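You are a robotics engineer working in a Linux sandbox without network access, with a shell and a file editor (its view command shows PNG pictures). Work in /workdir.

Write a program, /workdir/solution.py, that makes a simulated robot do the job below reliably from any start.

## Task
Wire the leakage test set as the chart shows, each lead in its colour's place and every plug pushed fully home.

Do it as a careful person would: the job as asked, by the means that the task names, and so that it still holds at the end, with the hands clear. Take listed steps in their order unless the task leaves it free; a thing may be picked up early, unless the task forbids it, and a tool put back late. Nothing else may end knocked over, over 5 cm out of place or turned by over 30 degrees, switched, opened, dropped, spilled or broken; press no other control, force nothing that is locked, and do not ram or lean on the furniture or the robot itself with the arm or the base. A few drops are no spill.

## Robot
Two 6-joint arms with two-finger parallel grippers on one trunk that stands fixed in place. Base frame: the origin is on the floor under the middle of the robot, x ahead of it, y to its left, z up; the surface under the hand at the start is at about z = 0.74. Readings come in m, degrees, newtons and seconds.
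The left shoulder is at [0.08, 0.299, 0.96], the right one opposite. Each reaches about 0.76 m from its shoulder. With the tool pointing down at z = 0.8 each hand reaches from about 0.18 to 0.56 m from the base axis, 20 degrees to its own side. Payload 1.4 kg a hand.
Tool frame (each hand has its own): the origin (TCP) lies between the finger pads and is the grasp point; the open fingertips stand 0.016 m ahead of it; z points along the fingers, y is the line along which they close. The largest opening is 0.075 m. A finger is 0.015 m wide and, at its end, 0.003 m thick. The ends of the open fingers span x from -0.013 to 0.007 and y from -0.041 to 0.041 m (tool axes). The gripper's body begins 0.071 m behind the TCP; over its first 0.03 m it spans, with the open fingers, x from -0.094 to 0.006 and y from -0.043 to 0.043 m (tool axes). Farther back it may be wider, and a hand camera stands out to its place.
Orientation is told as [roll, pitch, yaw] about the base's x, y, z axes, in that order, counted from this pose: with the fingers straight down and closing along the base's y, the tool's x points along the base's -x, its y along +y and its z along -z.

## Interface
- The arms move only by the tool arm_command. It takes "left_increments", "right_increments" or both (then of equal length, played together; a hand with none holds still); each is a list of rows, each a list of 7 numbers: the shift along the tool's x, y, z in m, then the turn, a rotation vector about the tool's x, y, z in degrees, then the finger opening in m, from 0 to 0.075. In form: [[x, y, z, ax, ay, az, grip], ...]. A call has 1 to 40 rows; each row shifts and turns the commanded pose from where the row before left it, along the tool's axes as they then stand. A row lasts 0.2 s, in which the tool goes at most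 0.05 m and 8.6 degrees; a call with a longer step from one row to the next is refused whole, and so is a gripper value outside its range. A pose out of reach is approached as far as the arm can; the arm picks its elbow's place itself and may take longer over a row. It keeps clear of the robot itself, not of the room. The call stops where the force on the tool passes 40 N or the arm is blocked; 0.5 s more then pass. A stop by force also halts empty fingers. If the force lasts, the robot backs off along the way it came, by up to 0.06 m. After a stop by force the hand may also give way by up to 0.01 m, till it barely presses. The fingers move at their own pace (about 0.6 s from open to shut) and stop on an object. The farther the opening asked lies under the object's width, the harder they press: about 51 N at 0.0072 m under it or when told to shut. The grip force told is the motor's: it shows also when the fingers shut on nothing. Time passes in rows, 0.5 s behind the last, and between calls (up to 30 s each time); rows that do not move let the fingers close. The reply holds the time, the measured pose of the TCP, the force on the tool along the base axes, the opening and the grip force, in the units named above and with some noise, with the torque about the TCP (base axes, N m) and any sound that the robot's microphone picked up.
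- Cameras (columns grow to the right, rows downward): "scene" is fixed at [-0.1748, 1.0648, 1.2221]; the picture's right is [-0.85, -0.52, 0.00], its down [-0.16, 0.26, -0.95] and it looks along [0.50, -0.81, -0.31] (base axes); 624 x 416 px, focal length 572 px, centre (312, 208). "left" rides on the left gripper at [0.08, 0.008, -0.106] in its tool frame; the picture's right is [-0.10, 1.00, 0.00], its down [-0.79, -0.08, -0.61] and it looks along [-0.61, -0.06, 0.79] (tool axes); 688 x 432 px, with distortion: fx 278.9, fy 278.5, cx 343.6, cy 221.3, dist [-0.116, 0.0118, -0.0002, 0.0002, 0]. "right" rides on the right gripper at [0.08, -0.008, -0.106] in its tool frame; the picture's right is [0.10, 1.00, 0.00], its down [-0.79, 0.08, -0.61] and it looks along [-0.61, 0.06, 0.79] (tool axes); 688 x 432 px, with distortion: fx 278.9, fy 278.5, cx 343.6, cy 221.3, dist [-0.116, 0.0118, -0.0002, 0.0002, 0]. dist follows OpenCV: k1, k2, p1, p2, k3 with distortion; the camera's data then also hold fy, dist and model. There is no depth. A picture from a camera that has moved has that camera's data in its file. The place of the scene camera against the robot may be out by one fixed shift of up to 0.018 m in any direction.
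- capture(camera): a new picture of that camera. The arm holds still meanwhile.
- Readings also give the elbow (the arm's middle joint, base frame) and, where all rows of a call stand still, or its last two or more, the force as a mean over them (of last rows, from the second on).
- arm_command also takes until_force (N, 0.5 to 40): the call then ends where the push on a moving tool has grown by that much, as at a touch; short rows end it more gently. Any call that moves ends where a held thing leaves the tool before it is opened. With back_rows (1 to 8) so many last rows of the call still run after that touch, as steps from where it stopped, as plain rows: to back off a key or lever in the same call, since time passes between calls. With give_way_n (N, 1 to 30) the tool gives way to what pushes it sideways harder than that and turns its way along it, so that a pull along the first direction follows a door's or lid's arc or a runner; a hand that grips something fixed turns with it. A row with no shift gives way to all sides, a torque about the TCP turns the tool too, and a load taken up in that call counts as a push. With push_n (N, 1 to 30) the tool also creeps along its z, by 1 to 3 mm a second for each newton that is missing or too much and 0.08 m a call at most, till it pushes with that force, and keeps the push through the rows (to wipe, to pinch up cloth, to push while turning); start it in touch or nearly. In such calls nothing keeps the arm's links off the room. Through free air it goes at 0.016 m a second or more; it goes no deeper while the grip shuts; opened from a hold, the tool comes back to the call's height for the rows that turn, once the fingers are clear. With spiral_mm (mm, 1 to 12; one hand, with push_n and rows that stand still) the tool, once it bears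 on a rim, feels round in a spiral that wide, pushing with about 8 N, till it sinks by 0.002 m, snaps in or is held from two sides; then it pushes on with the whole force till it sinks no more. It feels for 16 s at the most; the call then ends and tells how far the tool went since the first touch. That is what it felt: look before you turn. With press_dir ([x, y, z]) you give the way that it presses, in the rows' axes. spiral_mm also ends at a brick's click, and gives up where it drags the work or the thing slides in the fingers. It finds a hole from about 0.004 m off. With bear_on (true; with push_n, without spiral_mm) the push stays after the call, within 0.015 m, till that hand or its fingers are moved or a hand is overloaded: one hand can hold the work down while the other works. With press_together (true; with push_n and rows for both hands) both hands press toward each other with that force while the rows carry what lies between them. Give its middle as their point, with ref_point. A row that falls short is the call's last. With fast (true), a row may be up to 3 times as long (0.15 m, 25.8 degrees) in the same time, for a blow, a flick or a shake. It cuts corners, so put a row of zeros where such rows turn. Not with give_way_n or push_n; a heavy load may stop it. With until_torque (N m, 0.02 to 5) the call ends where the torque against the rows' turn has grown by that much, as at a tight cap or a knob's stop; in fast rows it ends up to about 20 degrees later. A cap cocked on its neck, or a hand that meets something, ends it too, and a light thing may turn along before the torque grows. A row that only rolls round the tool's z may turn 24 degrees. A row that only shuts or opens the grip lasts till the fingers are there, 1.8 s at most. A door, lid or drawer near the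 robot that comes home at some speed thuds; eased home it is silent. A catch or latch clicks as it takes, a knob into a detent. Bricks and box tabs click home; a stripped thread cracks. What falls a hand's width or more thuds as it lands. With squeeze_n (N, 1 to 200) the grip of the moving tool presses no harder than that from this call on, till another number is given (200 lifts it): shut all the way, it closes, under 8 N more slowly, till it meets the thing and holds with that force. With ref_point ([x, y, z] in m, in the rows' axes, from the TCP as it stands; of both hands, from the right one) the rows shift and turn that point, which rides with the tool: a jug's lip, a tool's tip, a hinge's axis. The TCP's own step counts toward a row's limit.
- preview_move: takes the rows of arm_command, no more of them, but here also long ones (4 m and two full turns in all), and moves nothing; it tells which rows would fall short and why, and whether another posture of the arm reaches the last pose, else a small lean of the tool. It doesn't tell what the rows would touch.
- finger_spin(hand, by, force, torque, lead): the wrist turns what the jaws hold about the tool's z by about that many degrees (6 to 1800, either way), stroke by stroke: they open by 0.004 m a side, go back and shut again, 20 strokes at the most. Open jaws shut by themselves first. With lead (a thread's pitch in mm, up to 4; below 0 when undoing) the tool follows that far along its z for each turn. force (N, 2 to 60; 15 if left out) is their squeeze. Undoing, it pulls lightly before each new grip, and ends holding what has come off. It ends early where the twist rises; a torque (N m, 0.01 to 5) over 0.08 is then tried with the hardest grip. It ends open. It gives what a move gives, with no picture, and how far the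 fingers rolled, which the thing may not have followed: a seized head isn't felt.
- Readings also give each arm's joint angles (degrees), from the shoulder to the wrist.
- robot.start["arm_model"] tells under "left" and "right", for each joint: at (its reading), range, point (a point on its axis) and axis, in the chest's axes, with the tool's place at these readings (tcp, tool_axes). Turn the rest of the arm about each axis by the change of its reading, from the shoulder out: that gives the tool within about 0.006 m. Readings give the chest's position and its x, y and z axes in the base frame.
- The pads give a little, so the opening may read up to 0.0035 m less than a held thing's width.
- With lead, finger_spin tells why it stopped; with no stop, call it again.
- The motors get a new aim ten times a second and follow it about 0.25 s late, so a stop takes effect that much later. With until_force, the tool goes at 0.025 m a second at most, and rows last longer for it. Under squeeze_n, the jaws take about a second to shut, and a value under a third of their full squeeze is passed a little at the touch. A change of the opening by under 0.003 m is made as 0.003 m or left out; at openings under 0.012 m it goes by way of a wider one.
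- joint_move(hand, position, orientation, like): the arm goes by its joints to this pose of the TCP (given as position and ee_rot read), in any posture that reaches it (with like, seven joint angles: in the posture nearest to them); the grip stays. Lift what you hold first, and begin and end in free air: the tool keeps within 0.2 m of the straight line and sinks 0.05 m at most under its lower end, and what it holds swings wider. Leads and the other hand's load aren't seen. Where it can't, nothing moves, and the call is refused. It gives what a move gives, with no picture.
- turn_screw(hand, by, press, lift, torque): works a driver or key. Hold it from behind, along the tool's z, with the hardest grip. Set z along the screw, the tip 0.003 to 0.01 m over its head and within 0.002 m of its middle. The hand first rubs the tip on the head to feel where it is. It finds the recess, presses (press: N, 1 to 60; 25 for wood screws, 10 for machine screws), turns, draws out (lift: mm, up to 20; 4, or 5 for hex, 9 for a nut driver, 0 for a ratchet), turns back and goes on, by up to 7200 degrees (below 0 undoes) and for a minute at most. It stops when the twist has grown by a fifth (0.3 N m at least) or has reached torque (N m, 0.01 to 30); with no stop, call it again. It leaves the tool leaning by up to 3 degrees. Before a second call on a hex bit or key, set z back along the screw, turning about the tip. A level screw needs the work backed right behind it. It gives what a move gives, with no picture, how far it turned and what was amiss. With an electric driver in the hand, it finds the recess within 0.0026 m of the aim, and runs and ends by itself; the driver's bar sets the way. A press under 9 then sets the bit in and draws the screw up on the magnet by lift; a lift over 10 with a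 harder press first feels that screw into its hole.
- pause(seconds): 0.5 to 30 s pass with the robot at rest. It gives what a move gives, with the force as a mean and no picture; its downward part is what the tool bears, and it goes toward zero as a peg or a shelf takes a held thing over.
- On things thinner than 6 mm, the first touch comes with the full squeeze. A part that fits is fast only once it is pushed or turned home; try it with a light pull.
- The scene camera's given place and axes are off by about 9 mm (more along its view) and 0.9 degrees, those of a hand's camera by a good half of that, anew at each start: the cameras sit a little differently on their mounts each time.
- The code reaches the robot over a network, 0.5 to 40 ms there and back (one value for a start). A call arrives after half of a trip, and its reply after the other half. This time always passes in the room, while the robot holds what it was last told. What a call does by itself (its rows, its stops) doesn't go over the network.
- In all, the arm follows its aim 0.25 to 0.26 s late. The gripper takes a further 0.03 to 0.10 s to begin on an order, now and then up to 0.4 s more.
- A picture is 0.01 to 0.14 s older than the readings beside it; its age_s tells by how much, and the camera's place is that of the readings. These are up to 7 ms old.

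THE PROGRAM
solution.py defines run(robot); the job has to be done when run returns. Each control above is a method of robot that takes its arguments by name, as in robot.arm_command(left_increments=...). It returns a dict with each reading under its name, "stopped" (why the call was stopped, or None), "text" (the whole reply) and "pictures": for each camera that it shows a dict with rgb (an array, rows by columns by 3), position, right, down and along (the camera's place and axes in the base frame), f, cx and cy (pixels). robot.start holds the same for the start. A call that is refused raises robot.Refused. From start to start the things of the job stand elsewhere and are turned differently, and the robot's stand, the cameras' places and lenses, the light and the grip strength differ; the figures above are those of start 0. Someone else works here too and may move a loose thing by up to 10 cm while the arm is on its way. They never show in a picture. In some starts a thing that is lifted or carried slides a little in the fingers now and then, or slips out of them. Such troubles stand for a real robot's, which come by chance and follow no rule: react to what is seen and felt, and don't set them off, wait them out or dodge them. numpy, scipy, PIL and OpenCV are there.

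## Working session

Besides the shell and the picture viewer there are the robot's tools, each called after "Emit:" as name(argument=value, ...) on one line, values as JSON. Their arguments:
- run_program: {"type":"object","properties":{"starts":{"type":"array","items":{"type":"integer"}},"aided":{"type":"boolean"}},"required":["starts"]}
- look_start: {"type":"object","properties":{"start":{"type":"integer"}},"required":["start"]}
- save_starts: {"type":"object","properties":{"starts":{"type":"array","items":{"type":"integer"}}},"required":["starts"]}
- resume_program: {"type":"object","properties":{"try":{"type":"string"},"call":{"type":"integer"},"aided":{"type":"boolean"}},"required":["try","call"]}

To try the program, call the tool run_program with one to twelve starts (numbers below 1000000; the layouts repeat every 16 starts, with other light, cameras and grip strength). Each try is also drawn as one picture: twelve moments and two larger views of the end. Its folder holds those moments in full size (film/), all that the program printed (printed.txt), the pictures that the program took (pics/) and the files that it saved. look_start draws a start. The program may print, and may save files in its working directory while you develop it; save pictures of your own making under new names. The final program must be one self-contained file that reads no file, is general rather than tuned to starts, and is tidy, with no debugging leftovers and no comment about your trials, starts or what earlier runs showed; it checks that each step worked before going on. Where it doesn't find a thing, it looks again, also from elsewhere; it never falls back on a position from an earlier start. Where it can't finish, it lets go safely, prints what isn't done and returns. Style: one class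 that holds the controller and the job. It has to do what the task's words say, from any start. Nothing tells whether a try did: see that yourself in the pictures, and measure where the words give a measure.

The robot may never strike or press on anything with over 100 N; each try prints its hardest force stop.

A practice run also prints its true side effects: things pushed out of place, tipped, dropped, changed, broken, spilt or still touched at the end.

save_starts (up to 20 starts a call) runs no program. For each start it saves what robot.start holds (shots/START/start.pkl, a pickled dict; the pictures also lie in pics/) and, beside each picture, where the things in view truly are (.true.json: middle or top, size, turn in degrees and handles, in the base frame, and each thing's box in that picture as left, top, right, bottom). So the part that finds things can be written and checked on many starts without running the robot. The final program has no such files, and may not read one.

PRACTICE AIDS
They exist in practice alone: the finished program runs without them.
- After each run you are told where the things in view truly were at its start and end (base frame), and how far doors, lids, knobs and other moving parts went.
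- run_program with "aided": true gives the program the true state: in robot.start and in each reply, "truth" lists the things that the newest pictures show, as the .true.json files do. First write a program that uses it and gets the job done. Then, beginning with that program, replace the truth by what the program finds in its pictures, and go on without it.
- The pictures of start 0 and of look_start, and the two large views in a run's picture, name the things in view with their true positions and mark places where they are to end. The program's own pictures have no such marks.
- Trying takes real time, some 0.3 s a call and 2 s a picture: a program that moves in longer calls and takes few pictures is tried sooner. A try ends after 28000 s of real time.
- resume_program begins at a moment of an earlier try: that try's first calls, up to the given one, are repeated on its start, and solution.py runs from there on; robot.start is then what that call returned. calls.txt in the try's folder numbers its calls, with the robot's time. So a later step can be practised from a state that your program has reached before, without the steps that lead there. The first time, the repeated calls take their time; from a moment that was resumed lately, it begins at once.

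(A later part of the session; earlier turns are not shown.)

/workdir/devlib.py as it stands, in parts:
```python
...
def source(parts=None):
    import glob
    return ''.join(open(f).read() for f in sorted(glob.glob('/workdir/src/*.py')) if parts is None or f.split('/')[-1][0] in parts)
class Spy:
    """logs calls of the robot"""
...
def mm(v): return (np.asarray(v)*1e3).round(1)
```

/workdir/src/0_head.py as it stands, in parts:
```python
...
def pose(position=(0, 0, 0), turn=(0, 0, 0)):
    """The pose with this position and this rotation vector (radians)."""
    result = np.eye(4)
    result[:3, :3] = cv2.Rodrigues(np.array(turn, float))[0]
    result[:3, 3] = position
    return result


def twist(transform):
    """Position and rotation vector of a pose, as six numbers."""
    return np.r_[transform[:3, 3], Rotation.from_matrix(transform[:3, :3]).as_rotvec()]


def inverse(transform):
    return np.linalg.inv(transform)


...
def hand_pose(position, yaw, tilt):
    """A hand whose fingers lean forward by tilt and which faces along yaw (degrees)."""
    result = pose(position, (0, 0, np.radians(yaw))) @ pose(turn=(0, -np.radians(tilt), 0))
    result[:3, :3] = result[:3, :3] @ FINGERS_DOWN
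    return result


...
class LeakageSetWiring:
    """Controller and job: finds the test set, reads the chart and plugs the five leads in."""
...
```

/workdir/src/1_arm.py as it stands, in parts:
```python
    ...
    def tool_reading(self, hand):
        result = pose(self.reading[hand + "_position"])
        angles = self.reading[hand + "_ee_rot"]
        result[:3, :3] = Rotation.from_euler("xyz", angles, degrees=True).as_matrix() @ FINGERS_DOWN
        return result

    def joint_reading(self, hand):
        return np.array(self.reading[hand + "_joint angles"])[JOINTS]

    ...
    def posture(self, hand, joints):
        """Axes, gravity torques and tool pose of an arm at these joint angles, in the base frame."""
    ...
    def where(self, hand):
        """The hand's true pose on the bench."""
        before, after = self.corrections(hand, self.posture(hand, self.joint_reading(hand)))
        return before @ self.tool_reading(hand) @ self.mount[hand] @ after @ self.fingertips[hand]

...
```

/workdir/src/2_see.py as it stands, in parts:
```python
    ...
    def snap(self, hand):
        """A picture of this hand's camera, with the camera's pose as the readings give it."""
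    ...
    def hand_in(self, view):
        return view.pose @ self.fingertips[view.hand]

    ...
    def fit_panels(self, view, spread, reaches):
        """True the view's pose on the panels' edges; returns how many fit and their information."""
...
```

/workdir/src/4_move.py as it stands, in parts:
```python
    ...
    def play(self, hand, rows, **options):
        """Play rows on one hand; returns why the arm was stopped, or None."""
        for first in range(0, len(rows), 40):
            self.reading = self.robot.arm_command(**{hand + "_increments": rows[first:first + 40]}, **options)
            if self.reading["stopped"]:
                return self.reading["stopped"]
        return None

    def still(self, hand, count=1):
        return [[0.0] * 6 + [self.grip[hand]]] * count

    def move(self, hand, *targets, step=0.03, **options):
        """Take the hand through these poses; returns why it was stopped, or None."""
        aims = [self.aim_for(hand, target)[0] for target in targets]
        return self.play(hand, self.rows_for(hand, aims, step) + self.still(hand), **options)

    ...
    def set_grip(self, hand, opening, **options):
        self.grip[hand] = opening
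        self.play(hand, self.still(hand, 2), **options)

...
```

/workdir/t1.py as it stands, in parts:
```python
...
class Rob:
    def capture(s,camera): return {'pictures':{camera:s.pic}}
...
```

```bash
cd /workdir; cat src/4_move.py devlib.py solution.py mont.py; cat runs/004_start1/printed.txt | tail -60; ls runs/004_start1 runs/004_start1/pics; cat runs/004_start1/calls.txt | cut -c1-200
```

```text
    # ---------------------------------------------------------------- moving

    def rows_for(self, hand, aims, step):
        rows, here = [], self.tool_reading(hand)
        for aim in aims:
            change = twist(inverse(here) @ aim)
            count = int(max(1, np.ceil(np.linalg.norm(change[:3]) / step), np.ceil(np.linalg.norm(change[3:]) / 0.12)))
            for index in range(count):
                shift = pose(turn=-change[3:] * index / count)[:3, :3] @ change[:3] / count
                rows.append(np.r_[shift, np.degrees(change[3:] / count), self.grip[hand]].tolist())
            here = aim
        return rows

    def play(self, hand, rows, **options):
        """Play rows on one hand; returns why the arm was stopped, or None."""
        for first in range(0, len(rows), 40):
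            self.reading = self.robot.arm_command(**{hand + "_increments": rows[first:first + 40]}, **options)
            if self.reading["stopped"]:
                return self.reading["stopped"]
        return None

    def still(self, hand, count=1):
        return [[0.0] * 6 + [self.grip[hand]]] * count

    def move(self, hand, *targets, step=0.03, **options):
        """Take the hand through these poses; returns why it was stopped, or None."""
        aims = [self.aim_for(hand, target)[0] for target in targets]
        return self.play(hand, self.rows_for(hand, aims, step) + self.still(hand), **options)

    def settle(self, hand, target, tolerance=0.0004):
        """Work off what the joints' friction leaves of the way to a pose."""
        for _ in range(8):
            miss = twist(inverse(self.where(hand)) @ target)
            if np.linalg.norm(miss[:3]) < tolerance and np.linalg.norm(miss[3:]) < 0.012:
                return True
            nearer = self.where(hand) @ pose(0.8 * miss[:3], 0.5 * miss[3:])
            if self.move(hand, nearer):
                return False
        return np.linalg.norm(self.where(hand)[:3, 3] - target[:3, 3]) < 3 * tolerance

    def set_grip(self, hand, opening, **options):
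        self.grip[hand] = opening
        self.play(hand, self.still(hand, 2), **options)

    def park(self, hand):
        aim = hand_pose((0.28, 0.42 * SIDE[hand], 0.99), 0, 0)
        self.play(hand, self.rows_for(hand, [aim], 0.04))

    def on_bench(self, target):
        """A pose in the base frame as a pose on the bench."""
        return inverse(pose(self.errors[:3], (0, 0, self.errors[3]))) @ target

    def survey(self, hand):
        """Look at the instruments from all over the working space and calibrate this hand."""
        side, views = SIDE[hand], []
        self.set_grip(hand, OPEN)
        for x, y, z, yaw, tilt in ((0.30, 0.05, 0.98, 0, 32), (0.28, 0.15, 1.0, 0, 30), (0.28, -0.05, 1.0, 0, 30),
                                   (0.34, 0.1, 0.94, 0, 38), (0.26, 0.0, 0.92, 0, 30)):
            self.play(hand, self.rows_for(hand, [hand_pose((x, side * y, z), yaw, tilt)], 0.04) + self.still(hand))
            views.append(self.snap(hand))
            sighting = self.find_sockets(views[-1])
            if sighting:
                break
        else:
            raise self.Stuck("the %s hand's camera does not find the sockets" % hand)
        self.sightings.append(sighting)
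        self.calibrate()
        for x, y, z, yaw, tilt in ((-0.12, 0.00, 0.17, 0, 30), (-0.10, -0.08, 0.10, 15, 30), (-0.17, -0.03, 0.13, 0, 0),
                                   (-0.17, 0.08, 0.09, 30, 12), (-0.09, 0.16, 0.10, -20, 30), (-0.19, 0.12, 0.08, -35, 10),
                                   (-0.08, 0.06, 0.08, 0, 25), (-0.20, 0.03, 0.10, 0, 30)):
            target = hand_pose((x, side * y, z), side * yaw, tilt)
            if self.aim_for(hand, target)[1] > 3:
                self.move(hand, target, step=0.04)
                views.append(self.snap(hand))
                sighting = self.find_sockets(views[-1])
                if sighting:
                    self.sightings.append(sighting)
                    self.calibrate()
        if not self.find_fingertips(views):
            raise self.Stuck("the %s hand's fingertips do not show" % hand)
        views = self.refit_views(views)
        if not views:
            raise self.Stuck("the %s hand's camera does not make out the panels" % hand)
        self.note_bench_colour(views)
        return views

import pickle,time,numpy as np,cv2,os
np.set_printoptions(suppress=True,precision=4,linewidth=170)
def source(parts=None):
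    import glob
    return ''.join(open(f).read() for f in sorted(glob.glob('/workdir/src/*.py')) if parts is None or f.split('/')[-1][0] in parts)
class Spy:
    """logs calls of the robot"""
    def __init__(s,r): s.r=r; s.start=r.start; s.Refused=r.Refused; s.n=0; s.truth=r.start.get('truth'); s.log=[]; s.last=r.start
    def __getattr__(s,name):
        def f(**kw):
            o=getattr(s.r,name)(**kw); s.n+=1
            if o.get('truth'): s.truth=o['truth']
            if 'clock' in o: s.last=o
            if o.get('stopped'): print('   [stop]',s.n,o['stopped'])
            ex={k:v for k,v in o.items() if not k.startswith(('left','right','chest')) and k not in('text','pictures','truth','clock','stopped','taken')}
            if ex: print('   [extra]',s.n,ex)
            return o
        return f
def mm(v): return (np.asarray(v)*1e3).round(1)
import sys; sys.path.insert(0,'/workdir')
from devlib import *
exec(source('01234'))
def run(robot):
    r=Spy(robot); w=LeakageSetWiring(r); h='left'; log=[]
    w.park('right'); views=w.survey(h); print('views',len(views),w.errors[:4],'calls',r.n)
    pickle.dump({k:v for k,v in w.__dict__.items() if k not in('robot','reading')},open('state.pkl','wb'))
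    def tr(c): return [(t['centre'],t['yaw']+90,t['tilt']) for t in r.truth if t['name']==c+' banana plug']
    def st(tag): print(tag,'n',r.n,'hand',mm(w.where(h)[:3,3]),'F',w.reading[h+'_ft_force'],'gap',w.reading[h+'_finger_gap'],w.reading[h+'_grasp_force'])
    def look(tag):
        v=w.snap(h); p0=v.pose; n=w.fit_panels(v,np.r_[[0.0015]*3,[0.005]*3],(4,3,2))[0]; d=twist(inverse(p0)@v.pose)
        print(tag,'pic',r.n,'fit',n,mm(d[:3]),np.degrees(d[3:]).round(2),'hand',mm(w.hand_in(v)[:3,3]),tr(col)); v.maps={}; log.append((tag,v)); return v
    for col,sock in(('green',3),):
        w.move(h,hand_pose((-.2,.05,.16),0,10)); v=look('over')
        P=[p for p in w.find_plugs(v,col) if p.pose[1,3]>-.2]; print([(mm(p.pose[:3,3]),round(p.score,2)) for p in P])
        plug=max(P[:2],key=lambda p:p.pose[1,3]).pose
        def grasp(plug): return hand_pose(np.r_[apply(plug,[-.011,0,0])[:2],.0015],np.degrees(heading(plug)),27)
        w.grip[h]=.028; g=grasp(plug); w.move(h,pose((0,0,.035))@g); v=look('hover')
        plug,q=w.fit_plug(v,col,plug,[.01,.01,.0006,.03,.03,.3]); print('plug',mm(plug[:3,3]),q)
        plug=w.where(h)@inverse(w.hand_in(v))@plug; g=grasp(plug)
        w.move(h,pose((0,0,.017))@g,pose((0,0,.003))@g,step=.008); st('down'); print(w.settle(h,g)); st('settled'); v=look('at')
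        w.set_grip(h,0.0); st('shut'); v=look('shut')
        p2,q=w.fit_plug(v,col,w.hand_in(v)@inverse(g)@plug,[.01,.002,.0006,.02,.02,.03],mask=np.ones((432,688),np.float32)); held=inverse(w.hand_in(v))@p2; print('held',mm(twist(inverse(inverse(g)@plug)@held)),q)
        def at(gap): return pose((-gap-(PIN_TIP-BODY[0]),0,0))@w.seat(sock)@inverse(held)
        w.move(h,pose((0,0,.04))@g,at(.03),step=.015); st('stand'); v=look('stand')
        for gap in(.008,.004):
            p2,q=w.fit_plug(v,col,w.hand_in(v)@held,[.003,.001,.002,.02,.05,.02],mask=np.ones((432,688),np.float32)); print('slip',mm(twist(inverse(w.hand_in(v)@held)@p2)),q,'tip',mm(apply(p2,[PIN_TIP,0,0])-[0,SOCKET_Y[sock],SOCKET_Z]))
            t=w.where(h)@inverse(w.hand_in(v))@at(gap); w.move(h,t,step=.008); print(w.settle(h,t)); st('near'); v=look('near')
        for i in range(12):
            t=pose((.003,0,0))@w.where(h); w.play(h,w.rows_for(h,[w.aim_for(h,t)[0]],.003)+w.still(h,2)); st('push')
            if i in(3,7,11): look('push')
        w.set_grip(h,.022); st('open'); look('open')
        w.move(h,pose((-.01,0,.03))@w.where(h)); look('away'); r.capture(camera='scene')
    pickle.dump(log,open('views.pkl','wb'))
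import sys, cv2, numpy as np
def mont(files,out,cols=2,scale=1.0,rot=True):
    ims=[]
    for f in files:
        im=cv2.imread(f) if isinstance(f,str) else f
        if rot and isinstance(f,str) and 'scene' not in f and 'film' not in f: im=im[::-1,::-1].copy()
        im=cv2.resize(im,None,fx=scale,fy=scale,interpolation=cv2.INTER_CUBIC if scale>1 else cv2.INTER_AREA)
        if isinstance(f,str): cv2.putText(im,f.split('/')[-1],(3,12),0,.4,(0,255,255),1)
        ims.append(im)
    H=max(i.shape[0] for i in ims);W=max(i.shape[1] for i in ims)
    rows=(len(ims)+cols-1)//cols
    m=np.zeros((rows*H,cols*W,3),np.uint8)
    for k,i in enumerate(ims): m[k//cols*H:k//cols*H+i.shape[0],k%cols*W:k%cols*W+i.shape[1]]=i
    cv2.imwrite(out,m)
if __name__=='__main__':
    mont(sys.argv[3:],'v/m.png',int(sys.argv[1]),float(sys.argv[2]))
views 8 [0.5527 0.1379 0.7351 0.0107] calls 20
over pic 22 fit 158 [ 0.3 -0.   0.1] [ 0.03  0.09 -0.01] hand [-199.8   51.   160.2] [([0.491, 0.15, 0.747], 4.0, 90), ([0.494, 0.104, 0.747], 4.0, 90)]
[(array([-56.9,  21.2,   6.9]), np.float64(0.95)), (array([-53.9, -24.6,   6.9]), np.float64(0.87))]
hover pic 24 fit 259 [-0.6  0.2 -0.8] [-0.12 -0.15 -0.02] hand [-68.7  20.1  38.4] [([0.491, 0.15, 0.747], 4.0, 90), ([0.494, 0.104, 0.747], 4.0, 90)]
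plug [-56.8  22.1   6.8] 0.9473684210526315
down n 25 hand [-66.8  21.    4.8] F [-0.3, 0.5, 1.1] gap 0.0285 0.2
True
settled n 33 hand [-67.8  23.1   1.7] F [-3.1, 0.4, 4.9] gap 0.0285 0.0
at pic 34 fit 213 [-0.8  0.6 -0.7] [-0.13 -0.12  0.02] hand [-67.6  22.    3.2] [([0.491, 0.15, 0.747], 4.0, 90), ([0.494, 0.104, 0.747], 4.0, 90)]
shut n 35 hand [-67.8  24.2   1.5] F [-1.0, 0.4, 4.9] gap 0.0132 58.0
shut pic 36 fit 200 [-0.3  0.6 -0.5] [-0.14  0.03  0.  ] hand [-67.4  24.    3. ] [([0.491, 0.152, 0.747], 4.0, 91), ([0.494, 0.104, 0.747], 4.0, 90)]
held [  0.4  -0.8  -0.1  -5.7  -4.  -20. ] 0.8245614035087719
stand n 37 hand [-76.   65.6  32.8] F [2.5, -0.2, -1.5] gap 0.0132 58.2
stand pic 38 fit 231 [-0.4 -0.1 -0.5] [-0.07 -0.05  0.02] hand [-76.   64.9  33.3] [([0.482, 0.193, 0.777], 2.0, 90), ([0.494, 0.104, 0.747], 4.0, 90)]
slip [ 0.1  0.  -0.1  3.1 -9.2  1. ] 0.7543859649122807 tip [-31.8  -0.9  -2.9]
True
near n 46 hand [-52.3  67.   35.1] F [0.0, 0.0, -1.2] gap 0.0132 58.3
near pic 47 fit 259 [-0.3 -0.1 -0.2] [-0.14 -0.04 -0.03] hand [-51.9  66.7  35.8] [([0.506, 0.194, 0.78], 2.0, 91), ([0.494, 0.104, 0.747], 4.0, 90)]
slip [ 0.5  0.  -0.2 -2.5 -9.7 -3.4] 0.7719298245614035 tip [-7.3  0.5  0.1]
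True
near n 50 hand [-48.7  66.8  34.9] F [-2.4, 0.8, 0.1] gap 0.0132 58.2
near pic 51 fit 261 [-0.9  0.1 -0.3] [-0.17 -0.15 -0.02] hand [-48.6  65.7  35.6] [([0.51, 0.193, 0.78], 1.0, 91), ([0.494, 0.104, 0.747], 4.0, 90)]
push n 52 hand [-45.4  66.2  35.1] F [-1.9, 0.1, -0.2] gap 0.0132 58.2
push n 53 hand [-42.1  66.7  34.8] F [-1.4, 1.0, -0.7] gap 0.0132 57.8
push n 54 hand [-40.8  66.3  34.5] F [-2.1, 0.8, 0.7] gap 0.0132 57.7
push n 55 hand [-39.4  66.5  34.7] F [-4.3, 0.8, 2.2] gap 0.0132 58.7
push pic 56 fit 271 [-1.3 -0.1 -0.6] [-0.15 -0.13  0.02] hand [-39.6  65.2  35.4] [([0.519, 0.193, 0.78], 1.0, 90), ([0.494, 0.104, 0.747], 4.0, 90)]
push n 57 hand [-39.1  66.7  34.9] F [-4.7, 0.7, 3.6] gap 0.0132 58.0
push n 58 hand [-39.1  67.3  35.1] F [-6.3, -0.2, 5.5] gap 0.0132 57.9
push n 59 hand [-38.7  67.6  35.4] F [-8.1, -0.1, 7.9] gap 0.0132 57.9
push n 60 hand [-38.3  67.7  35.4] F [-8.6, 0.2, 8.9] gap 0.0129 58.2
push pic 61 fit 271 [-1.3  0.3 -1.4] [-0.2  -0.25  0.04] hand [-39.1  65.6  36.9] [([0.519, 0.193, 0.781], 1.0, 88), ([0.494, 0.104, 0.747], 4.0, 90)]
push n 62 hand [-38.1  67.7  35.8] F [-10.2, -1.0, 9.4] gap 0.0129 58.0
push n 63 hand [-38.2  67.6  36.1] F [-11.1, 0.6, 11.1] gap 0.0129 58.6
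push n 64 hand [-38.   67.8  36.2] F [-11.7, -0.5, 13.3] gap 0.0129 58.1
push n 65 hand [-37.6  67.7  36.4] F [-12.5, 1.3, 15.2] gap 0.0129 58.1
push pic 66 fit 270 [-1.5  0.4 -2. ] [-0.22 -0.25  0.07] hand [-38.7  65.8  38.5] [([0.52, 0.193, 0.782], 0.0, 85), ([0.494, 0.104, 0.747], 3.0, 90)]
open n 67 hand [-23.3  65.4  36.1] F [-6.4, 0.6, 7.1] gap 0.0219 0.2
open pic 68 fit 264 [-1.3  0.3 -1.1] [-0.23 -0.23  0.03] hand [-23.8  63.7  37.4] [([0.514, 0.199, 0.747], 11.0, 90), ([0.494, 0.104, 0.747], 3.0, 90)]
away pic 70 fit 293 [ 0.2 -0.7  0. ] [-0.21  0.08 -0.11] hand [-23.1  64.4  64.9] [([0.514, 0.199, 0.747], 11.0, 90), ([0.494, 0.104, 0.747], 3.0, 90)]
runs/004_start1:
calls.txt
film
film.png
pics
printed.txt
solution.py
state.pkl
views.pkl

runs/004_start1/pics:
000_left.json
000_left.png
000_right.json
000_right.png
000_scene.json
000_scene.png
004_left.json
004_left.png
007_left.json
007_left.png
009_left.json
009_left.png
011_left.json
011_left.png
014_left.json
014_left.png
016_left.json
016_left.png
018_left.json
018_left.png
021_left.json
021_left.png
023_left.json
023_left.png
025_left.json
025_left.png
028_left.json
028_left.png
039_left.json
039_left.png
042_left.json
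042_left.png
044_left.json
044_left.png
054_left.json
054_left.png
059_left.json
059_left.png
065_left.json
065_left.png
071_left.json
071_left.png
077_left.json
077_left.png
079_left.json
079_left.png
081_left.json
081_left.png
082_scene.json
082_scene.png
1 0.8 s arm_command
2 1.7 s arm_command
3 3.9 s arm_command
4 3.9 s capture
5 5.8 s arm_command
6 5.8 s capture
7 7.6 s arm_command
8 7.6 s capture
9 9.8 s arm_command
10 9.8 s capture
11 11.8 s arm_command
12 11.8 s capture
13 14.5 s arm_command
14 14.5 s capture
15 16.4 s arm_command
16 16.5 s capture
17 18.7 s arm_command
18 18.7 s capture
19 20.7 s arm_command
20 20.7 s capture
21 23.1 s arm_command
22 23.1 s capture
23 25.4 s arm_command
24 25.4 s capture
25 27.2 s arm_command
26 28.2 s arm_command
27 29.1 s arm_command
28 30.1 s arm_command
29 31.0 s arm_command
30 32.0 s arm_command
31 32.9 s arm_command
32 33.9 s arm_command
33 34.8 s arm_command
34 34.9 s capture
35 36.0 s arm_command
36 36.1 s capture
37 38.1 s arm_command
38 38.1 s capture
39 39.7 s arm_command
40 40.7 s arm_command
41 41.6 s arm_command
42 42.6 s arm_command
43 43.5 s arm_command
44 44.5 s arm_command
45 45.4 s arm_command
46 46.4 s arm_command
47 46.4 s capture
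48 47.4 s arm_command
49 48.3 s arm_command
50 49.3 s arm_command
51 49.3 s capture
52 50.7 s arm_command
53 52.1 s arm_command
54 53.4 s arm_command
55 54.8 s arm_command
56 54.8 s capture
57 56.0 s arm_command
58 57.3 s arm_command
59 58.5 s arm_command
60 59.8 s arm_command
61 59.9 s capture
62 61.2 s arm_command
63 62.6 s arm_command
64 63.9 s arm_command
65 65.3 s arm_command
66 65.3 s capture
67 66.5 s arm_command
68 66.5 s capture
69 67.7 s arm_command
70 67.7 s capture
71 67.8 s capture
```

```bash
cd /workdir; python3 mont.py 2 1.0 runs/004_start1/pics/{023,054,065,077,079}_left.png runs/004_start1/pics/082_scene.png; cat runs/004_start1/pics/054_left.json | head -c 1500; ls runs/004_start1/film
```

```text
{"position": [0.3745, 0.2047, 0.85], "right": [0.0885, 0.9953, 0.039], "down": [0.4755, -0.0766, 0.8763], "along": [0.8753, -0.059, -0.4801], "f": 278.9, "cx": 343.6, "cy": 221.3, "fy": 278.5, "dist": [-0.116, 0.0118, -0.0002, 0.0002, 0], "model": "radial", "age_s": 0.036}00_0s.png
01_6s.png
02_12s.png
03_25s.png
04_31s.png
05_36s.png
06_42s.png
07_47s.png
08_53s.png
09_64s.png
10_68s.png
11_68s.png
```

View /workdir/v/m.png

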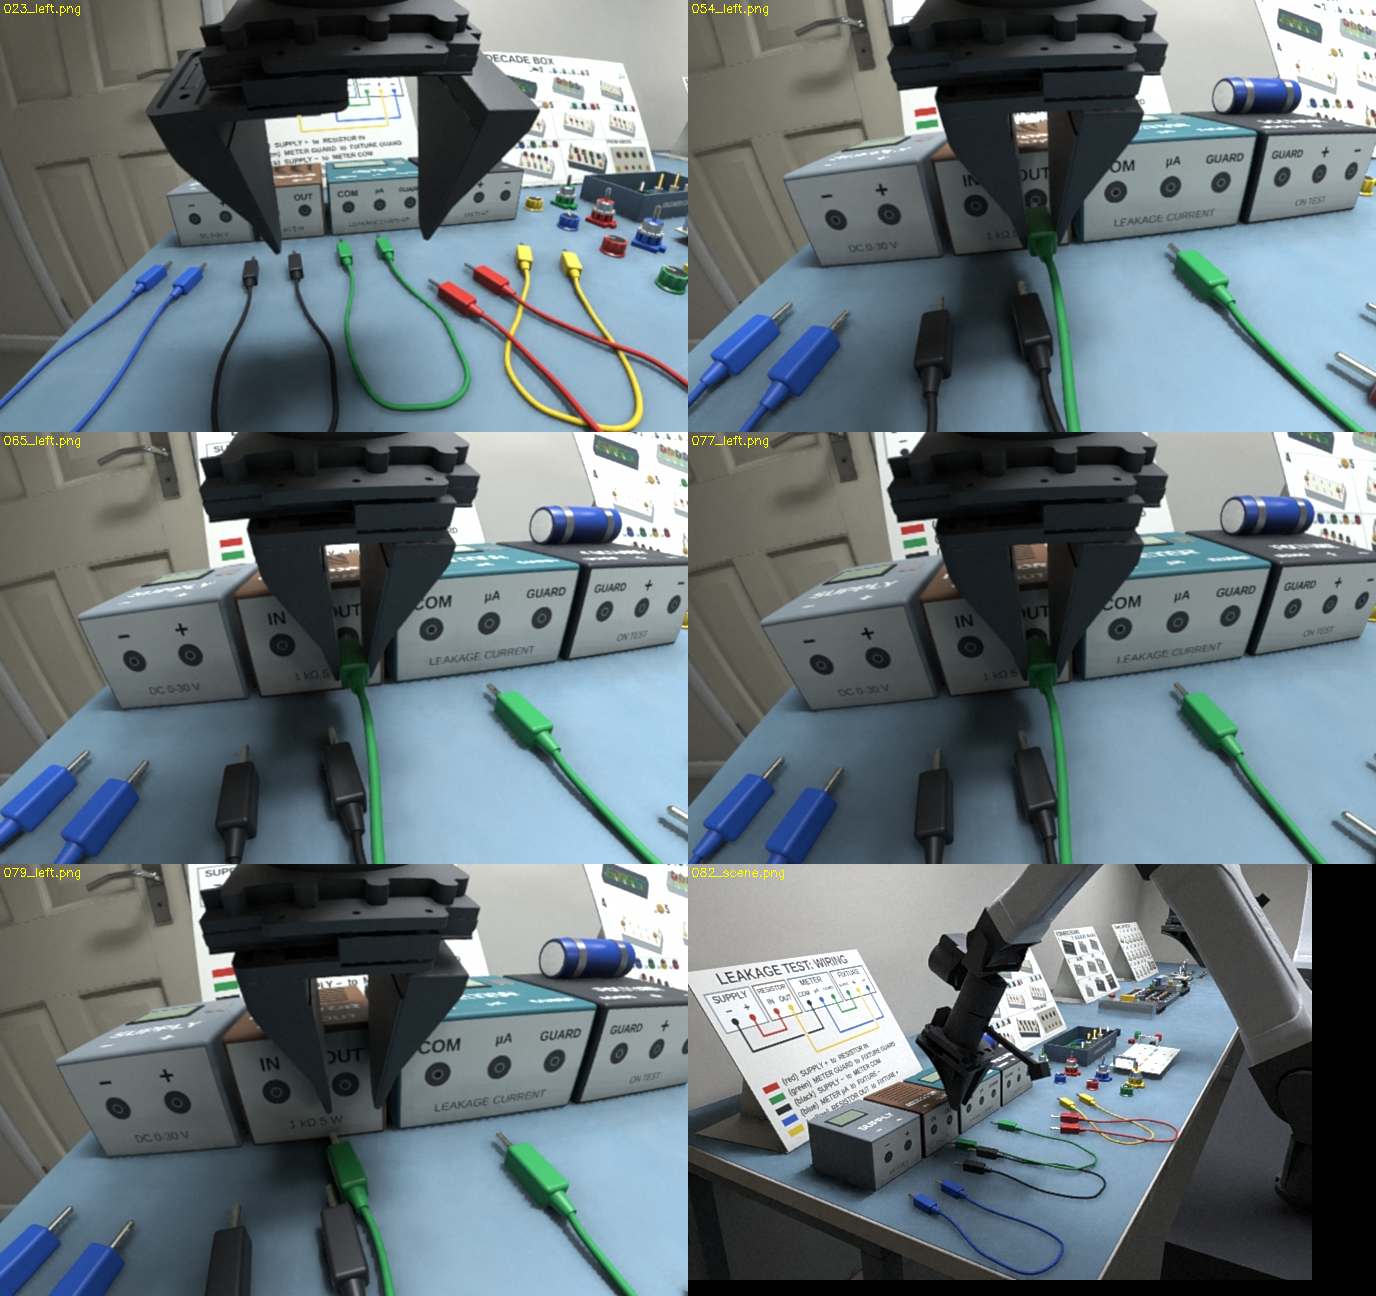

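```bash
cd /workdir; cat >> devlib.py <<'E'
def revive(cls,robot,path):
    r=Spy(robot); w=cls.__new__(cls); w.__dict__.update(pickle.load(open(path,'rb'))); w.robot=r; w.reading=r.pause(seconds=.5); return r,w
E
cat > solution.py <<'E'
import sys; sys.path.insert(0,'/workdir')
from devlib import *
exec(source('01234'))
def run(robot):
    r,w=revive(LeakageSetWiring,robot,'/workdir/runs/004_start1/state.pkl'); h='left'; col='green'; w.grip[h]=0.
    def tr(c): return [(t['centre'],t['yaw']+90,t['tilt']) for t in r.truth if t['name']==c+' banana plug']
    def st(tag): print(tag,'n',r.n,'t',w.reading['clock'],'hand',mm(w.where(h)[:3,3]),np.degrees(twist(w.where(h)@inverse(hand_pose((0,0,0),0,27)))[3:]).round(1),'F',w.reading[h+'_ft_force'],w.reading[h+'_wrist_torque'],'gap',w.reading[h+'_finger_gap'],w.reading[h+'_grasp_force'],w.reading[h+'_joint angles'])
    def look(tag):
        v=w.snap(h); p0=v.pose; n=w.fit_panels(v,np.r_[[0.0015]*3,[0.005]*3],(4,3,2))[0]; d=twist(inverse(p0)@v.pose)
        print(tag,'pic',r.n,'fit',n,'hand',mm(w.hand_in(v)[:3,3]),tr(col)[:1]); return v
    st('start')
    d=w.where(h)[0,:3].tolist()
    for n in (10,15,20,25,30):
        w.play(h,w.still(h,10),push_n=n,press_dir=d,bear_on=True); print(w.reading['text'][-420:]); st('push%d'%n); look('push')
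E
```

```text
(no output)
```

Emit:
resume_program(try="004_start1", call=51, aided=true)

```text
start 1: the program ran to its end; ended at 63 s after 11 calls; force stops 1, the hardest at 40 N; side effects: lk green lead a is still touched; picture: runs/005_start1/film.png
truly, at the start (base frame, m): blue test lead middle [0.349, 0.356, 0.743]; blue banana plug middle [0.469, 0.356, 0.747], turned -102.0 degrees; blue banana plug middle [0.46, 0.311, 0.747], turned -102.0 degrees; black test lead middle [0.353, 0.21, 0.743]; black banana plug middle [0.466, 0.249, 0.747], turned -82.0 degrees; black banana plug middle [0.473, 0.204, 0.747], turned -82.0 degrees; green test lead middle [0.375, 0.12, 0.743]; green banana plug middle [0.491, 0.15, 0.747], turned -86.0 degrees; green banana plug middle [0.494, 0.104, 0.747], turned -86.0 degrees; red test lead middle [0.297, 0.001, 0.745]; red banana plug middle [0.398, 0.066, 0.747], turned -66.0 degrees; red banana plug middle [0.416, 0.022, 0.747], turned -72.0 degrees; yellow test lead middle [0.332, 0.001, 0.743]; yellow banana plug middle [0.444, -0.042, 0.747], turned -122.0 degrees; yellow banana plug middle [0.42, -0.081, 0.747], turned -121.0 degrees; dial panel middle [0.38, -0.388, 0.768], turned -90.0 degrees
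truly, at the end (base frame, m): blue test lead middle [0.349, 0.356, 0.743]; blue banana plug middle [0.469, 0.356, 0.747], turned -102.0 degrees; blue banana plug middle [0.46, 0.311, 0.747], turned -102.0 degrees; black test lead middle [0.353, 0.21, 0.743]; black banana plug middle [0.466, 0.249, 0.747], turned -82.0 degrees; black banana plug middle [0.473, 0.204, 0.747], turned -82.0 degrees; green test lead middle [0.388, 0.152, 0.751]; green banana plug middle [0.515, 0.194, 0.777], turned -92.0 degrees; green banana plug middle [0.494, 0.104, 0.747], turned -87.0 degrees; red test lead middle [0.297, 0.001, 0.745]; red banana plug middle [0.398, 0.066, 0.747], turned -66.0 degrees; red banana plug middle [0.416, 0.022, 0.747], turned -72.0 degrees; yellow test lead middle [0.332, 0.001, 0.743]; yellow banana plug middle [0.444, -0.042, 0.747], turned -122.0 degrees; yellow banana plug middle [0.42, -0.081, 0.747], turned -121.0 degrees; dial panel middle [0.38, -0.388, 0.768], turned -90.0 degrees
58.0 [13.5, 45.1, 0.0, 87.1, 31.0, 94.7, 11.9]
push pic 5 fit 262 hand [-38.8  66.1  35.5] [([0.52, 0.193, 0.78], 0.0, 90)]
, 0.0]
right_mean force: [0.13, -0.14, -0.17]
right_wrist_torque: [-0.04, -0.02, -0.01]
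right_finger_gap: 0.075
right_grasp_force: 0.1
right_joint angles: [-24.0, 3.7, 0.0, 98.5, 77.7, 90.4, -23.7]
right_elbow: [0.0939, -0.315, 1.2232]
left joints allow a turn about the tool's z of: [130.0, -110.0]
chest position: [-0.0007, -0.0001, 0.9601]
chest axes: [[1.0, 0.0, 0.0007], [0.0, 1.0, 0.0001], [-0.0007, -0.0001, 1.0]]
push20 n 6 t 58.1 hand [-35.8  69.   29.9] [ 3.5 10.9  0.1] F [-18.0, 0.1, 18.8] [0.0, -0.66, 0.02] gap 0.0129 58.2 [13.0, 50.0, 0.0, 78.2, 39.8, 93.6, 11.5]
push pic 7 fit 132 hand [-35.4  67.4  30.7] [([0.521, 0.193, 0.777], -1.0, 97)]
.1, -0.1]
right_mean force: [0.09, -0.15, -0.08]
right_wrist_torque: [-0.04, -0.04, -0.03]
right_finger_gap: 0.075
right_grasp_force: 0.1
right_joint angles: [-24.0, 3.7, 0.0, 98.5, 77.7, 90.4, -23.7]
right_elbow: [0.0939, -0.315, 1.2232]
left joints allow a turn about the tool's z of: [130.0, -110.0]
chest position: [-0.001, -0.0001, 0.9601]
chest axes: [[1.0, 0.0, 0.001], [0.0, 1.0, 0.0001], [-0.001, -0.0001, 1.0]]
push25 n 8 t 60.8 hand [-36.1  69.6  30.1] [ 3.8 16.2 -0.9] F [-24.9, 0.6, 24.1] [-0.38, -1.61, -0.12] gap 0.0129 58.4 [12.6, 55.2, 0.0, 68.1, 49.8, 92.3, 10.4]
push pic 9 fit 115 hand [-35.6  68.6  30.5] [([0.52, 0.194, 0.778], -2.0, 96)]
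   [stop] 10 stopped in row 6 (left hand): the force on the tool passed its limit at 40 N (the readings are from after the stop); the commanded pose is now the measured one
   [extra] 10 {'stops so far': '1, the hardest at 40 N', 'stopped in row 6 (left hand)': 'the force on the tool passed its limit at 40 N (the readings are from after the stop); the commanded pose is now the measured one'}
8.5, 77.7, 90.5, -23.6]
right_elbow: [0.0939, -0.315, 1.2232]
left joints allow a turn about the tool's z of: [130.0, -110.0]
chest position: [-0.0, 0.0, 0.96]
chest axes: [[1.0, 0.0, 0.0], [0.0, 1.0, 0.0], [0.0, 0.0, 1.0]]
stops so far: 1, the hardest at 40 N
stopped in row 6 (left hand): the force on the tool passed its limit at 40 N (the readings are from after the stop); the commanded pose is now the measured one
push30 n 10 t 62.5 hand [-48.2  69.8  33.7] [ 3.8 21.5 -1.3] F [-4.6, 0.8, 1.1] [-0.01, 0.08, -0.02] gap 0.0129 58.2 [12.4, 58.1, 0.0, 62.2, 58.1, 91.0, 10.1]
push pic 11 fit 237 hand [-47.3  67.9  33.8] [([0.514, 0.194, 0.777], -2.0, 92)]
```

```bash
cd /workdir; grep -E "^(push|start)" runs/005_start1/printed.txt; sed -n 2,20p runs/005_start1/printed.txt; ls runs/005_start1/pics
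```

```text
start n 1 t 50.4 hand [-48.7  66.8  35.1] [ 2.1 -0.2  1.1] F [-2.2, 0.9, -1.0] [0.0, 0.04, 0.01] gap 0.0132 58.4 [14.3, 38.6, 0.0, 100.2, 18.3, 95.7, 12.8]
push10 n 2 t 52.9 hand [-38.5  67.5  35. ] [2.8 3.1 0.7] F [-11.3, -0.2, 14.2] [0.08, -0.48, 0.03] gap 0.0132 57.6 [13.8, 42.5, 0.0, 92.0, 25.7, 95.2, 12.2]
push pic 3 fit 269 hand [-39.2  65.5  36.9] [([0.519, 0.193, 0.781], 1.0, 88)]
push15 n 4 t 55.5 hand [-37.9  68.2  33.2] [3.2 6.1 0.4] F [-13.9, 0.5, 16.8] [0.04, -0.59, 0.01] gap 0.0129 58.0 [13.5, 45.1, 0.0, 87.1, 31.0, 94.7, 11.9]
push pic 5 fit 262 hand [-38.8  66.1  35.5] [([0.52, 0.193, 0.78], 0.0, 90)]
push20 n 6 t 58.1 hand [-35.8  69.   29.9] [ 3.5 10.9  0.1] F [-18.0, 0.1, 18.8] [0.0, -0.66, 0.02] gap 0.0129 58.2 [13.0, 50.0, 0.0, 78.2, 39.8, 93.6, 11.5]
push pic 7 fit 132 hand [-35.4  67.4  30.7] [([0.521, 0.193, 0.777], -1.0, 97)]
push25 n 8 t 60.8 hand [-36.1  69.6  30.1] [ 3.8 16.2 -0.9] F [-24.9, 0.6, 24.1] [-0.38, -1.61, -0.12] gap 0.0129 58.4 [12.6, 55.2, 0.0, 68.1, 49.8, 92.3, 10.4]
push pic 9 fit 115 hand [-35.6  68.6  30.5] [([0.52, 0.194, 0.778], -2.0, 96)]
push30 n 10 t 62.5 hand [-48.2  69.8  33.7] [ 3.8 21.5 -1.3] F [-4.6, 0.8, 1.1] [-0.01, 0.08, -0.02] gap 0.0129 58.2 [12.4, 58.1, 0.0, 62.2, 58.1, 91.0, 10.1]
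push pic 11 fit 237 hand [-47.3  67.9  33.8] [([0.514, 0.194, 0.777], -2.0, 92)]
, -0.8, 0.2]
right_mean force: [0.17, -0.09, 0.0]
right_wrist_torque: [-0.02, -0.02, 0.0]
right_finger_gap: 0.075
right_grasp_force: 0.2
right_joint angles: [-24.0, 3.7, 0.0, 98.5, 77.7, 90.4, -23.7]
right_elbow: [0.0939, -0.315, 1.2232]
left joints allow a turn about the tool's z of: [130.0, -110.0]
chest position: [-0.0003, -0.0001, 0.96]
chest axes: [[1.0, 0.0, 0.0004], [0.0, 1.0, 0.0001], [-0.0004, -0.0001, 1.0]]
push10 n 2 t 52.9 hand [-38.5  67.5  35. ] [2.8 3.1 0.7] F [-11.3, -0.2, 14.2] [0.08, -0.48, 0.03] gap 0.0132 57.6 [13.8, 42.5, 0.0, 92.0, 25.7, 95.2, 12.2]
push pic 3 fit 269 hand [-39.2  65.5  36.9] [([0.519, 0.193, 0.781], 1.0, 88)]
-0.4, -0.4]
right_mean force: [0.18, -0.15, 0.03]
right_wrist_torque: [-0.03, 0.0, -0.03]
right_finger_gap: 0.075
right_grasp_force: 0.1
right_joint angles: [-24.0, 3.7, 0.0, 98.5, 77.7, 90.4, -23.7]
right_elbow: [0.0939, -0.315, 1.2232]
060_left.json
060_left.png
064_left.json
064_left.png
066_left.json
066_left.png
069_left.json
069_left.png
071_left.json
071_left.png
073_left.json
073_left.png
```

```bash
cd /workdir; cat > solution.py <<'E'
import sys; sys.path.insert(0,'/workdir')
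from devlib import *
exec(source('01234'))
def run(robot):
    r,w=revive(LeakageSetWiring,robot,'/workdir/runs/004_start1/state.pkl'); h='left'; col='green'; w.grip[h]=0.
    cmd=w.tool_reading(h); log=[]
    def rec(): log.append((cmd.copy(),{k:v for k,v in w.reading.items() if k.startswith(h)}))
    rec(); c0=cmd.copy()
    for d in [(8,0,0,0,0,0),(14,0,0,0,0,0),(20,0,0,0,0,0),(24,0,4,0,0,0),(24,0,10,0,-3,0),(24,6,10,0,-3,0),(24,12,10,0,-3,0),(24,-6,10,0,-3,0),(24,-12,10,0,-3,0),(24,0,10,4,-3,0),(24,0,10,-4,-3,0),(24,0,10,0,-3,4),(24,0,10,0,-3,-4),(24,0,10,0,-3,0),(30,0,14,0,-5,0),(20,0,8,0,-2,0)]:
        new=c0.copy(); new[:3,3]+=np.array(d[:3])/1e3; new[:3,:3]=pose(turn=np.radians(d[3:]))[:3,:3]@c0[:3,:3]
        t=twist(inverse(cmd)@new); cmd=new
        w.play(h,[np.r_[t[:3],np.degrees(t[3:]),0].tolist()]+w.still(h,4)); rec()
        print(d,mm(w.where(h)[:3,3]),w.reading[h+'_mean force'],w.reading[h+'_wrist_torque'])
    pickle.dump(log,open('log.pkl','wb')); r.capture(camera='left')
E
```

```text
(no output)
```

Emit:
resume_program(try="004_start1", call=51)

```text
start 1: the program ran to its end; ended at 75 s after 18 calls; force stops 0; side effects: lk green lead a is still touched; picture: runs/006_start1/film.png
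truly, at the start (base frame, m): blue test lead middle [0.349, 0.356, 0.743]; blue banana plug middle [0.469, 0.356, 0.747], turned -102.0 degrees; blue banana plug middle [0.46, 0.311, 0.747], turned -102.0 degrees; black test lead middle [0.353, 0.21, 0.743]; black banana plug middle [0.466, 0.249, 0.747], turned -82.0 degrees; black banana plug middle [0.473, 0.204, 0.747], turned -82.0 degrees; green test lead middle [0.375, 0.12, 0.743]; green banana plug middle [0.491, 0.15, 0.747], turned -86.0 degrees; green banana plug middle [0.494, 0.104, 0.747], turned -86.0 degrees; red test lead middle [0.297, 0.001, 0.745]; red banana plug middle [0.398, 0.066, 0.747], turned -66.0 degrees; red banana plug middle [0.416, 0.022, 0.747], turned -72.0 degrees; yellow test lead middle [0.332, 0.001, 0.743]; yellow banana plug middle [0.444, -0.042, 0.747], turned -122.0 degrees; yellow banana plug middle [0.42, -0.081, 0.747], turned -121.0 degrees; dial panel middle [0.38, -0.388, 0.768], turned -90.0 degrees
truly, at the end (base frame, m): blue test lead middle [0.349, 0.356, 0.743]; blue banana plug middle [0.469, 0.356, 0.747], turned -102.0 degrees; blue banana plug middle [0.46, 0.311, 0.747], turned -102.0 degrees; black test lead middle [0.353, 0.21, 0.743]; black banana plug middle [0.466, 0.249, 0.747], turned -82.0 degrees; black banana plug middle [0.473, 0.204, 0.747], turned -82.0 degrees; green test lead middle [0.39, 0.151, 0.752]; green banana plug middle [0.519, 0.193, 0.78], turned -90.0 degrees; green banana plug middle [0.494, 0.104, 0.747], turned -87.0 degrees; red test lead middle [0.297, 0.001, 0.745]; red banana plug middle [0.398, 0.066, 0.747], turned -66.0 degrees; red banana plug middle [0.416, 0.022, 0.747], turned -72.0 degrees; yellow test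 lead middle [0.332, 0.001, 0.743]; yellow banana plug middle [0.444, -0.042, 0.747], turned -122.0 degrees; yellow banana plug middle [0.42, -0.081, 0.747], turned -121.0 degrees; dial panel middle [0.38, -0.388, 0.768], turned -90.0 degrees
(8, 0, 0, 0, 0, 0) [-41.   66.5  35.1] [-2.24, 0.35, 0.52] [-0.02, -0.01, 0.08]
(14, 0, 0, 0, 0, 0) [-39.1  67.   34.3] [-5.64, 0.44, 3.65] [-0.03, -0.19, 0.02]
(20, 0, 0, 0, 0, 0) [-38.9  67.3  34.9] [-7.93, 0.11, 6.7] [0.01, -0.3, 0.06]
(24, 0, 4, 0, 0, 0) [-37.4  67.   36.6] [-6.62, 0.65, 2.33] [0.01, 0.01, -0.02]
(24, 0, 10, 0, -3, 0) [-38.4  66.2  36.3] [2.06, -1.05, -4.22] [-0.02, 0.2, -0.05]
(24, 6, 10, 0, -3, 0) [-38.5  68.   36.5] [3.29, -3.12, -6.51] [0.05, 0.34, -0.05]
(24, 12, 10, 0, -3, 0) [-38.1  69.2  36.5] [2.81, -4.8, -7.1] [0.03, 0.32, -0.12]
(24, -6, 10, 0, -3, 0) [-39.   64.3  36.7] [-2.78, 1.8, -7.52] [-0.07, 0.32, 0.0]
(24, -12, 10, 0, -3, 0) [-39.2  62.6  36.5] [-2.82, 3.79, -7.35] [-0.02, 0.35, 0.08]
(24, 0, 10, 4, -3, 0) [-39.   64.9  37.1] [-1.0, 0.52, -8.53] [-0.09, 0.37, -0.02]
(24, 0, 10, -4, -3, 0) [-38.4  66.9  36.3] [2.91, -1.4, -5.59] [0.0, 0.26, 0.02]
(24, 0, 10, 0, -3, 4) [-38.4  64.2  36.6] [-2.83, 0.81, -7.75] [-0.06, 0.31, -0.03]
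(24, 0, 10, 0, -3, -4) [-38.5  69.1  36.6] [1.98, -0.63, -6.84] [0.03, 0.33, 0.05]
(24, 0, 10, 0, -3, 0) [-38.9  65.8  36.6] [-1.8, 0.3, -7.74] [-0.05, 0.28, -0.03]
(30, 0, 14, 0, -5, 0) [-38.3  66.2  37.1] [0.75, -0.36, -11.03] [-0.05, 0.43, -0.04]
(20, 0, 8, 0, -2, 0) [-39.4  65.3  36.5] [1.76, -0.42, -6.95] [-0.04, 0.35, 0.0]
```

```bash
cd /workdir; cat > k1.py <<'E'
from devlib import *
exec(source('01234'))
w=LeakageSetWiring.__new__(LeakageSetWiring); w.__dict__.update(pickle.load(open('runs/004_start1/state.pkl','rb'))); h='left'
log=pickle.load(open('runs/006_start1/log.pkl','rb'))
def ik(aim,q):
    for _ in range(20):
        p=w.posture(h,q); miss=np.r_[aim[:3,3]-p.tool[:3,3],twist(aim@inverse(p.tool))[3:]]
        J=np.c_[np.cross(p.axes,p.tool[:3,3]-p.points),p.axes].T; q=q+np.degrees(np.linalg.solve(J,miss))
    return q
D=[];T=[]
for cmd,rd in log:
    w.reading=rd; q=w.joint_reading(h); qr=ik(w.tool_reading(h),q); qc=ik(cmd,q); p=w.posture(h,qr)
    J=np.c_[np.cross(p.axes,p.tool[:3,3]-p.points),p.axes].T
    W=np.r_[rd.get(h+'_mean force',rd[h+'_ft_force']),rd[h+'_wrist_torque']]
    print((qc-qr).round(2),(-J.T@W).round(2),(qr-q).round(2)); D.append(np.radians(qc-qr)); T.append(-J.T@W)
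D=np.array(D);T=np.array(T)
for j in range(6): print(j,np.polyfit(D[:,j],T[:,j],1))
print(p.points,p.tool[:3,3])
E
python3 k1.py
```

```text
[0. 0. 0. 0. 0. 0.] [-0.13 -0.07 -0.53 -0.39  0.07  0.03] [ 0.   -0.06  0.01 -0.09 -0.02  0.07]
[-0.07 -0.08  0.34 -0.57 -0.02 -0.  ] [ 0.   -0.16 -0.7  -0.5   0.01 -0.07] [ 0.01  0.01 -0.03  0.07 -0.    0.03]
[-0.1   0.12 -0.02 -1.12  0.06 -0.  ] [-0.37  0.8  -0.95 -0.96  0.1  -0.01] [ 0.05 -0.03  0.1  -0.04  0.05  0.05]
[-0.2   0.35  0.07 -2.75  0.17 -0.02] [-0.71  1.85 -0.85 -1.26  0.15 -0.05] [-0.04  0.02  0.05  0.06 -0.04 -0.  ]
[-0.24 -0.02  0.35 -3.44  0.33 -0.12] [-0.42 -0.14 -1.84 -1.5   0.13  0.05] [-0.02  0.06 -0.08  0.03 -0.04  0.08]
[-0.2  -0.75  0.12 -2.89  0.84  0.02] [-0.3  -1.64 -0.46  0.13  0.2  -0.01] [ 0.01 -0.    0.06 -0.07  0.   -0.1 ]
[-0.46 -0.63 -0.08 -2.49  1.36 -0.36] [-1.1  -2.49 -0.59  0.24  0.45 -0.07] [-0.   -0.09  0.05  0.03  0.04 -0.02]
[-0.48 -0.65 -0.06 -2.23  2.75 -0.44] [-1.97 -2.75 -0.78  0.19  0.76 -0.09] [-0.06 -0.02  0.09 -0.01  0.02 -0.04]
[ 0.08 -0.51 -0.22 -2.88  0.44  0.34] [ 0.5  -4.12 -3.46 -1.43  0.01  0.05] [-0.01 -0.06 -0.02  0.03  0.04 -0.03]
[ 0.11 -0.53 -0.24 -3.12 -0.73  0.41] [ 1.45 -4.18 -3.66 -1.59 -0.35  0.08] [ 0.02 -0.03  0.04 -0.11  0.04 -0.01]
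[-0.06 -0.51 -0.17 -2.68  1.82 -0.54] [ 0.1  -4.24 -2.98 -1.01  0.25  0.  ] [-0.03  0.01 -0.02  0.01  0.01  0.04]
[-0.16 -0.59 -0.02 -2.87  0.38  0.04] [-0.3  -2.14 -0.56  0.18  0.14 -0.08] [-0.04 -0.03  0.07 -0.08 -0.05 -0.04]
[-0.17 -0.81  0.36 -3.09  1.55  0.25] [ 0.03 -4.18 -3.43 -1.38  0.16  0.05] [-0.04  0.04 -0.07  0.09 -0.03 -0.02]
[-0.06 -0.55 -0.16 -2.8   0.24 -0.25] [-0.03 -2.94 -1.36 -0.2   0.09 -0.06] [-0.01 -0.03  0.03  0.04  0.01 -0.03]
[-0.14 -0.52 -0.24 -2.58  1.17  0.17] [-0.09 -3.95 -2.99 -1.1   0.18  0.02] [-0.04 -0.03  0.02  0.02 -0.03 -0.06]
[-0.08 -0.84 -0.06 -4.01  1.59 -0.04] [-0.12 -5.07 -3.03 -0.82  0.24 -0.  ] [-0.01 -0.08  0.15 -0.17 -0.03 -0.06]
[-0.23 -0.36 -0.31 -1.72  0.78  0.1 ] [-0.   -3.04 -1.49 -0.27  0.15 -0.04] [-0.02 -0.06  0.11 -0.09  0.06  0.05]
0 [224.0174   0.3648]
1 [292.2055  -0.1963]
2 [83.4961 -1.7161]
3 [ 9.9498 -0.2652]
4 [12.7503 -0.0054]
5 [ 6.9485 -0.0083]
[[0.0601 0.3    0.9191]
 [0.0795 0.2951 0.96  ]
 [0.2449 0.2536 1.1615]
 [0.4502 0.2021 1.0242]
 [0.5132 0.1863 0.9711]
 [0.4917 0.195  0.9235]] [0.5029 0.1948 0.7857]
```

```bash
cd /workdir; cat > solution.py <<'E'
import sys; sys.path.insert(0,'/workdir')
from devlib import *
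exec(source('01234'))
def run(robot):
    r,w=revive(LeakageSetWiring,robot,'/workdir/runs/004_start1/state.pkl'); h='left'; col='green'; w.grip[h]=0.
    def tr(c): return [(t['centre'],t['yaw']+90,t['tilt']) for t in r.truth if t['name']==c+' banana plug']
    K=np.array([250,300,200,14,12,8.]); log=[]
    q0=w.joint_reading(h); p0=w.posture(h,q0); h0=w.where(h); cmd=p0.tool.copy()
    pt=p0.tool[:3,3]+[0.02,0,-0.008]
    J=np.c_[np.cross(p0.axes,pt-p0.points),p0.axes].T
    lat=np.zeros(3)
    for F in [0,3,6,9,12,14,16,18,20,22,24,26,28,30,30,20,10,0]:
        s=max(w.where(h)[0,3]-h0[0,3],.008)
        q=q0+np.degrees(np.linalg.solve(J,[s,0,0,0,0,0])+J[:3].T@([F,0,0]+lat)/K)
        new=w.posture(h,q).tool; t=twist(inverse(cmd)@new); n=int(np.ceil(max(np.linalg.norm(t[:3])/.02,np.linalg.norm(t[3:])/.1,1)))
        rows=[np.r_[pose(turn=-t[3:]*i/n)[:3,:3]@t[:3]/n,np.degrees(t[3:]/n),0].tolist() for i in range(n)]; cmd=new
        if w.play(h,rows+w.still(h,3)): break
        f=np.array(w.reading[h+'_mean force']); lat[1:]+=.6*f[1:]
        if F in(12,20,26,30,0): r.capture(camera='left')
        log.append((q,dict(w.reading)))
        print(F,lat.round(1),mm(w.where(h)[:3,3]),np.degrees(twist(w.where(h)@inverse(h0))[3:]).round(1),f,w.reading[h+'_wrist_torque'],(q-w.joint_reading(h)).round(1),tr(col)[0],w.reading.get('sound',''))
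    w.set_grip(h,.022); r.capture(camera='left'); print(tr(col))
    w.move(h,pose((-.01,0,.03))@w.where(h)); r.capture(camera='left'); print(tr(col))
    pickle.dump(log,open('log.pkl','wb'))
E
```

```text
(no output)
```

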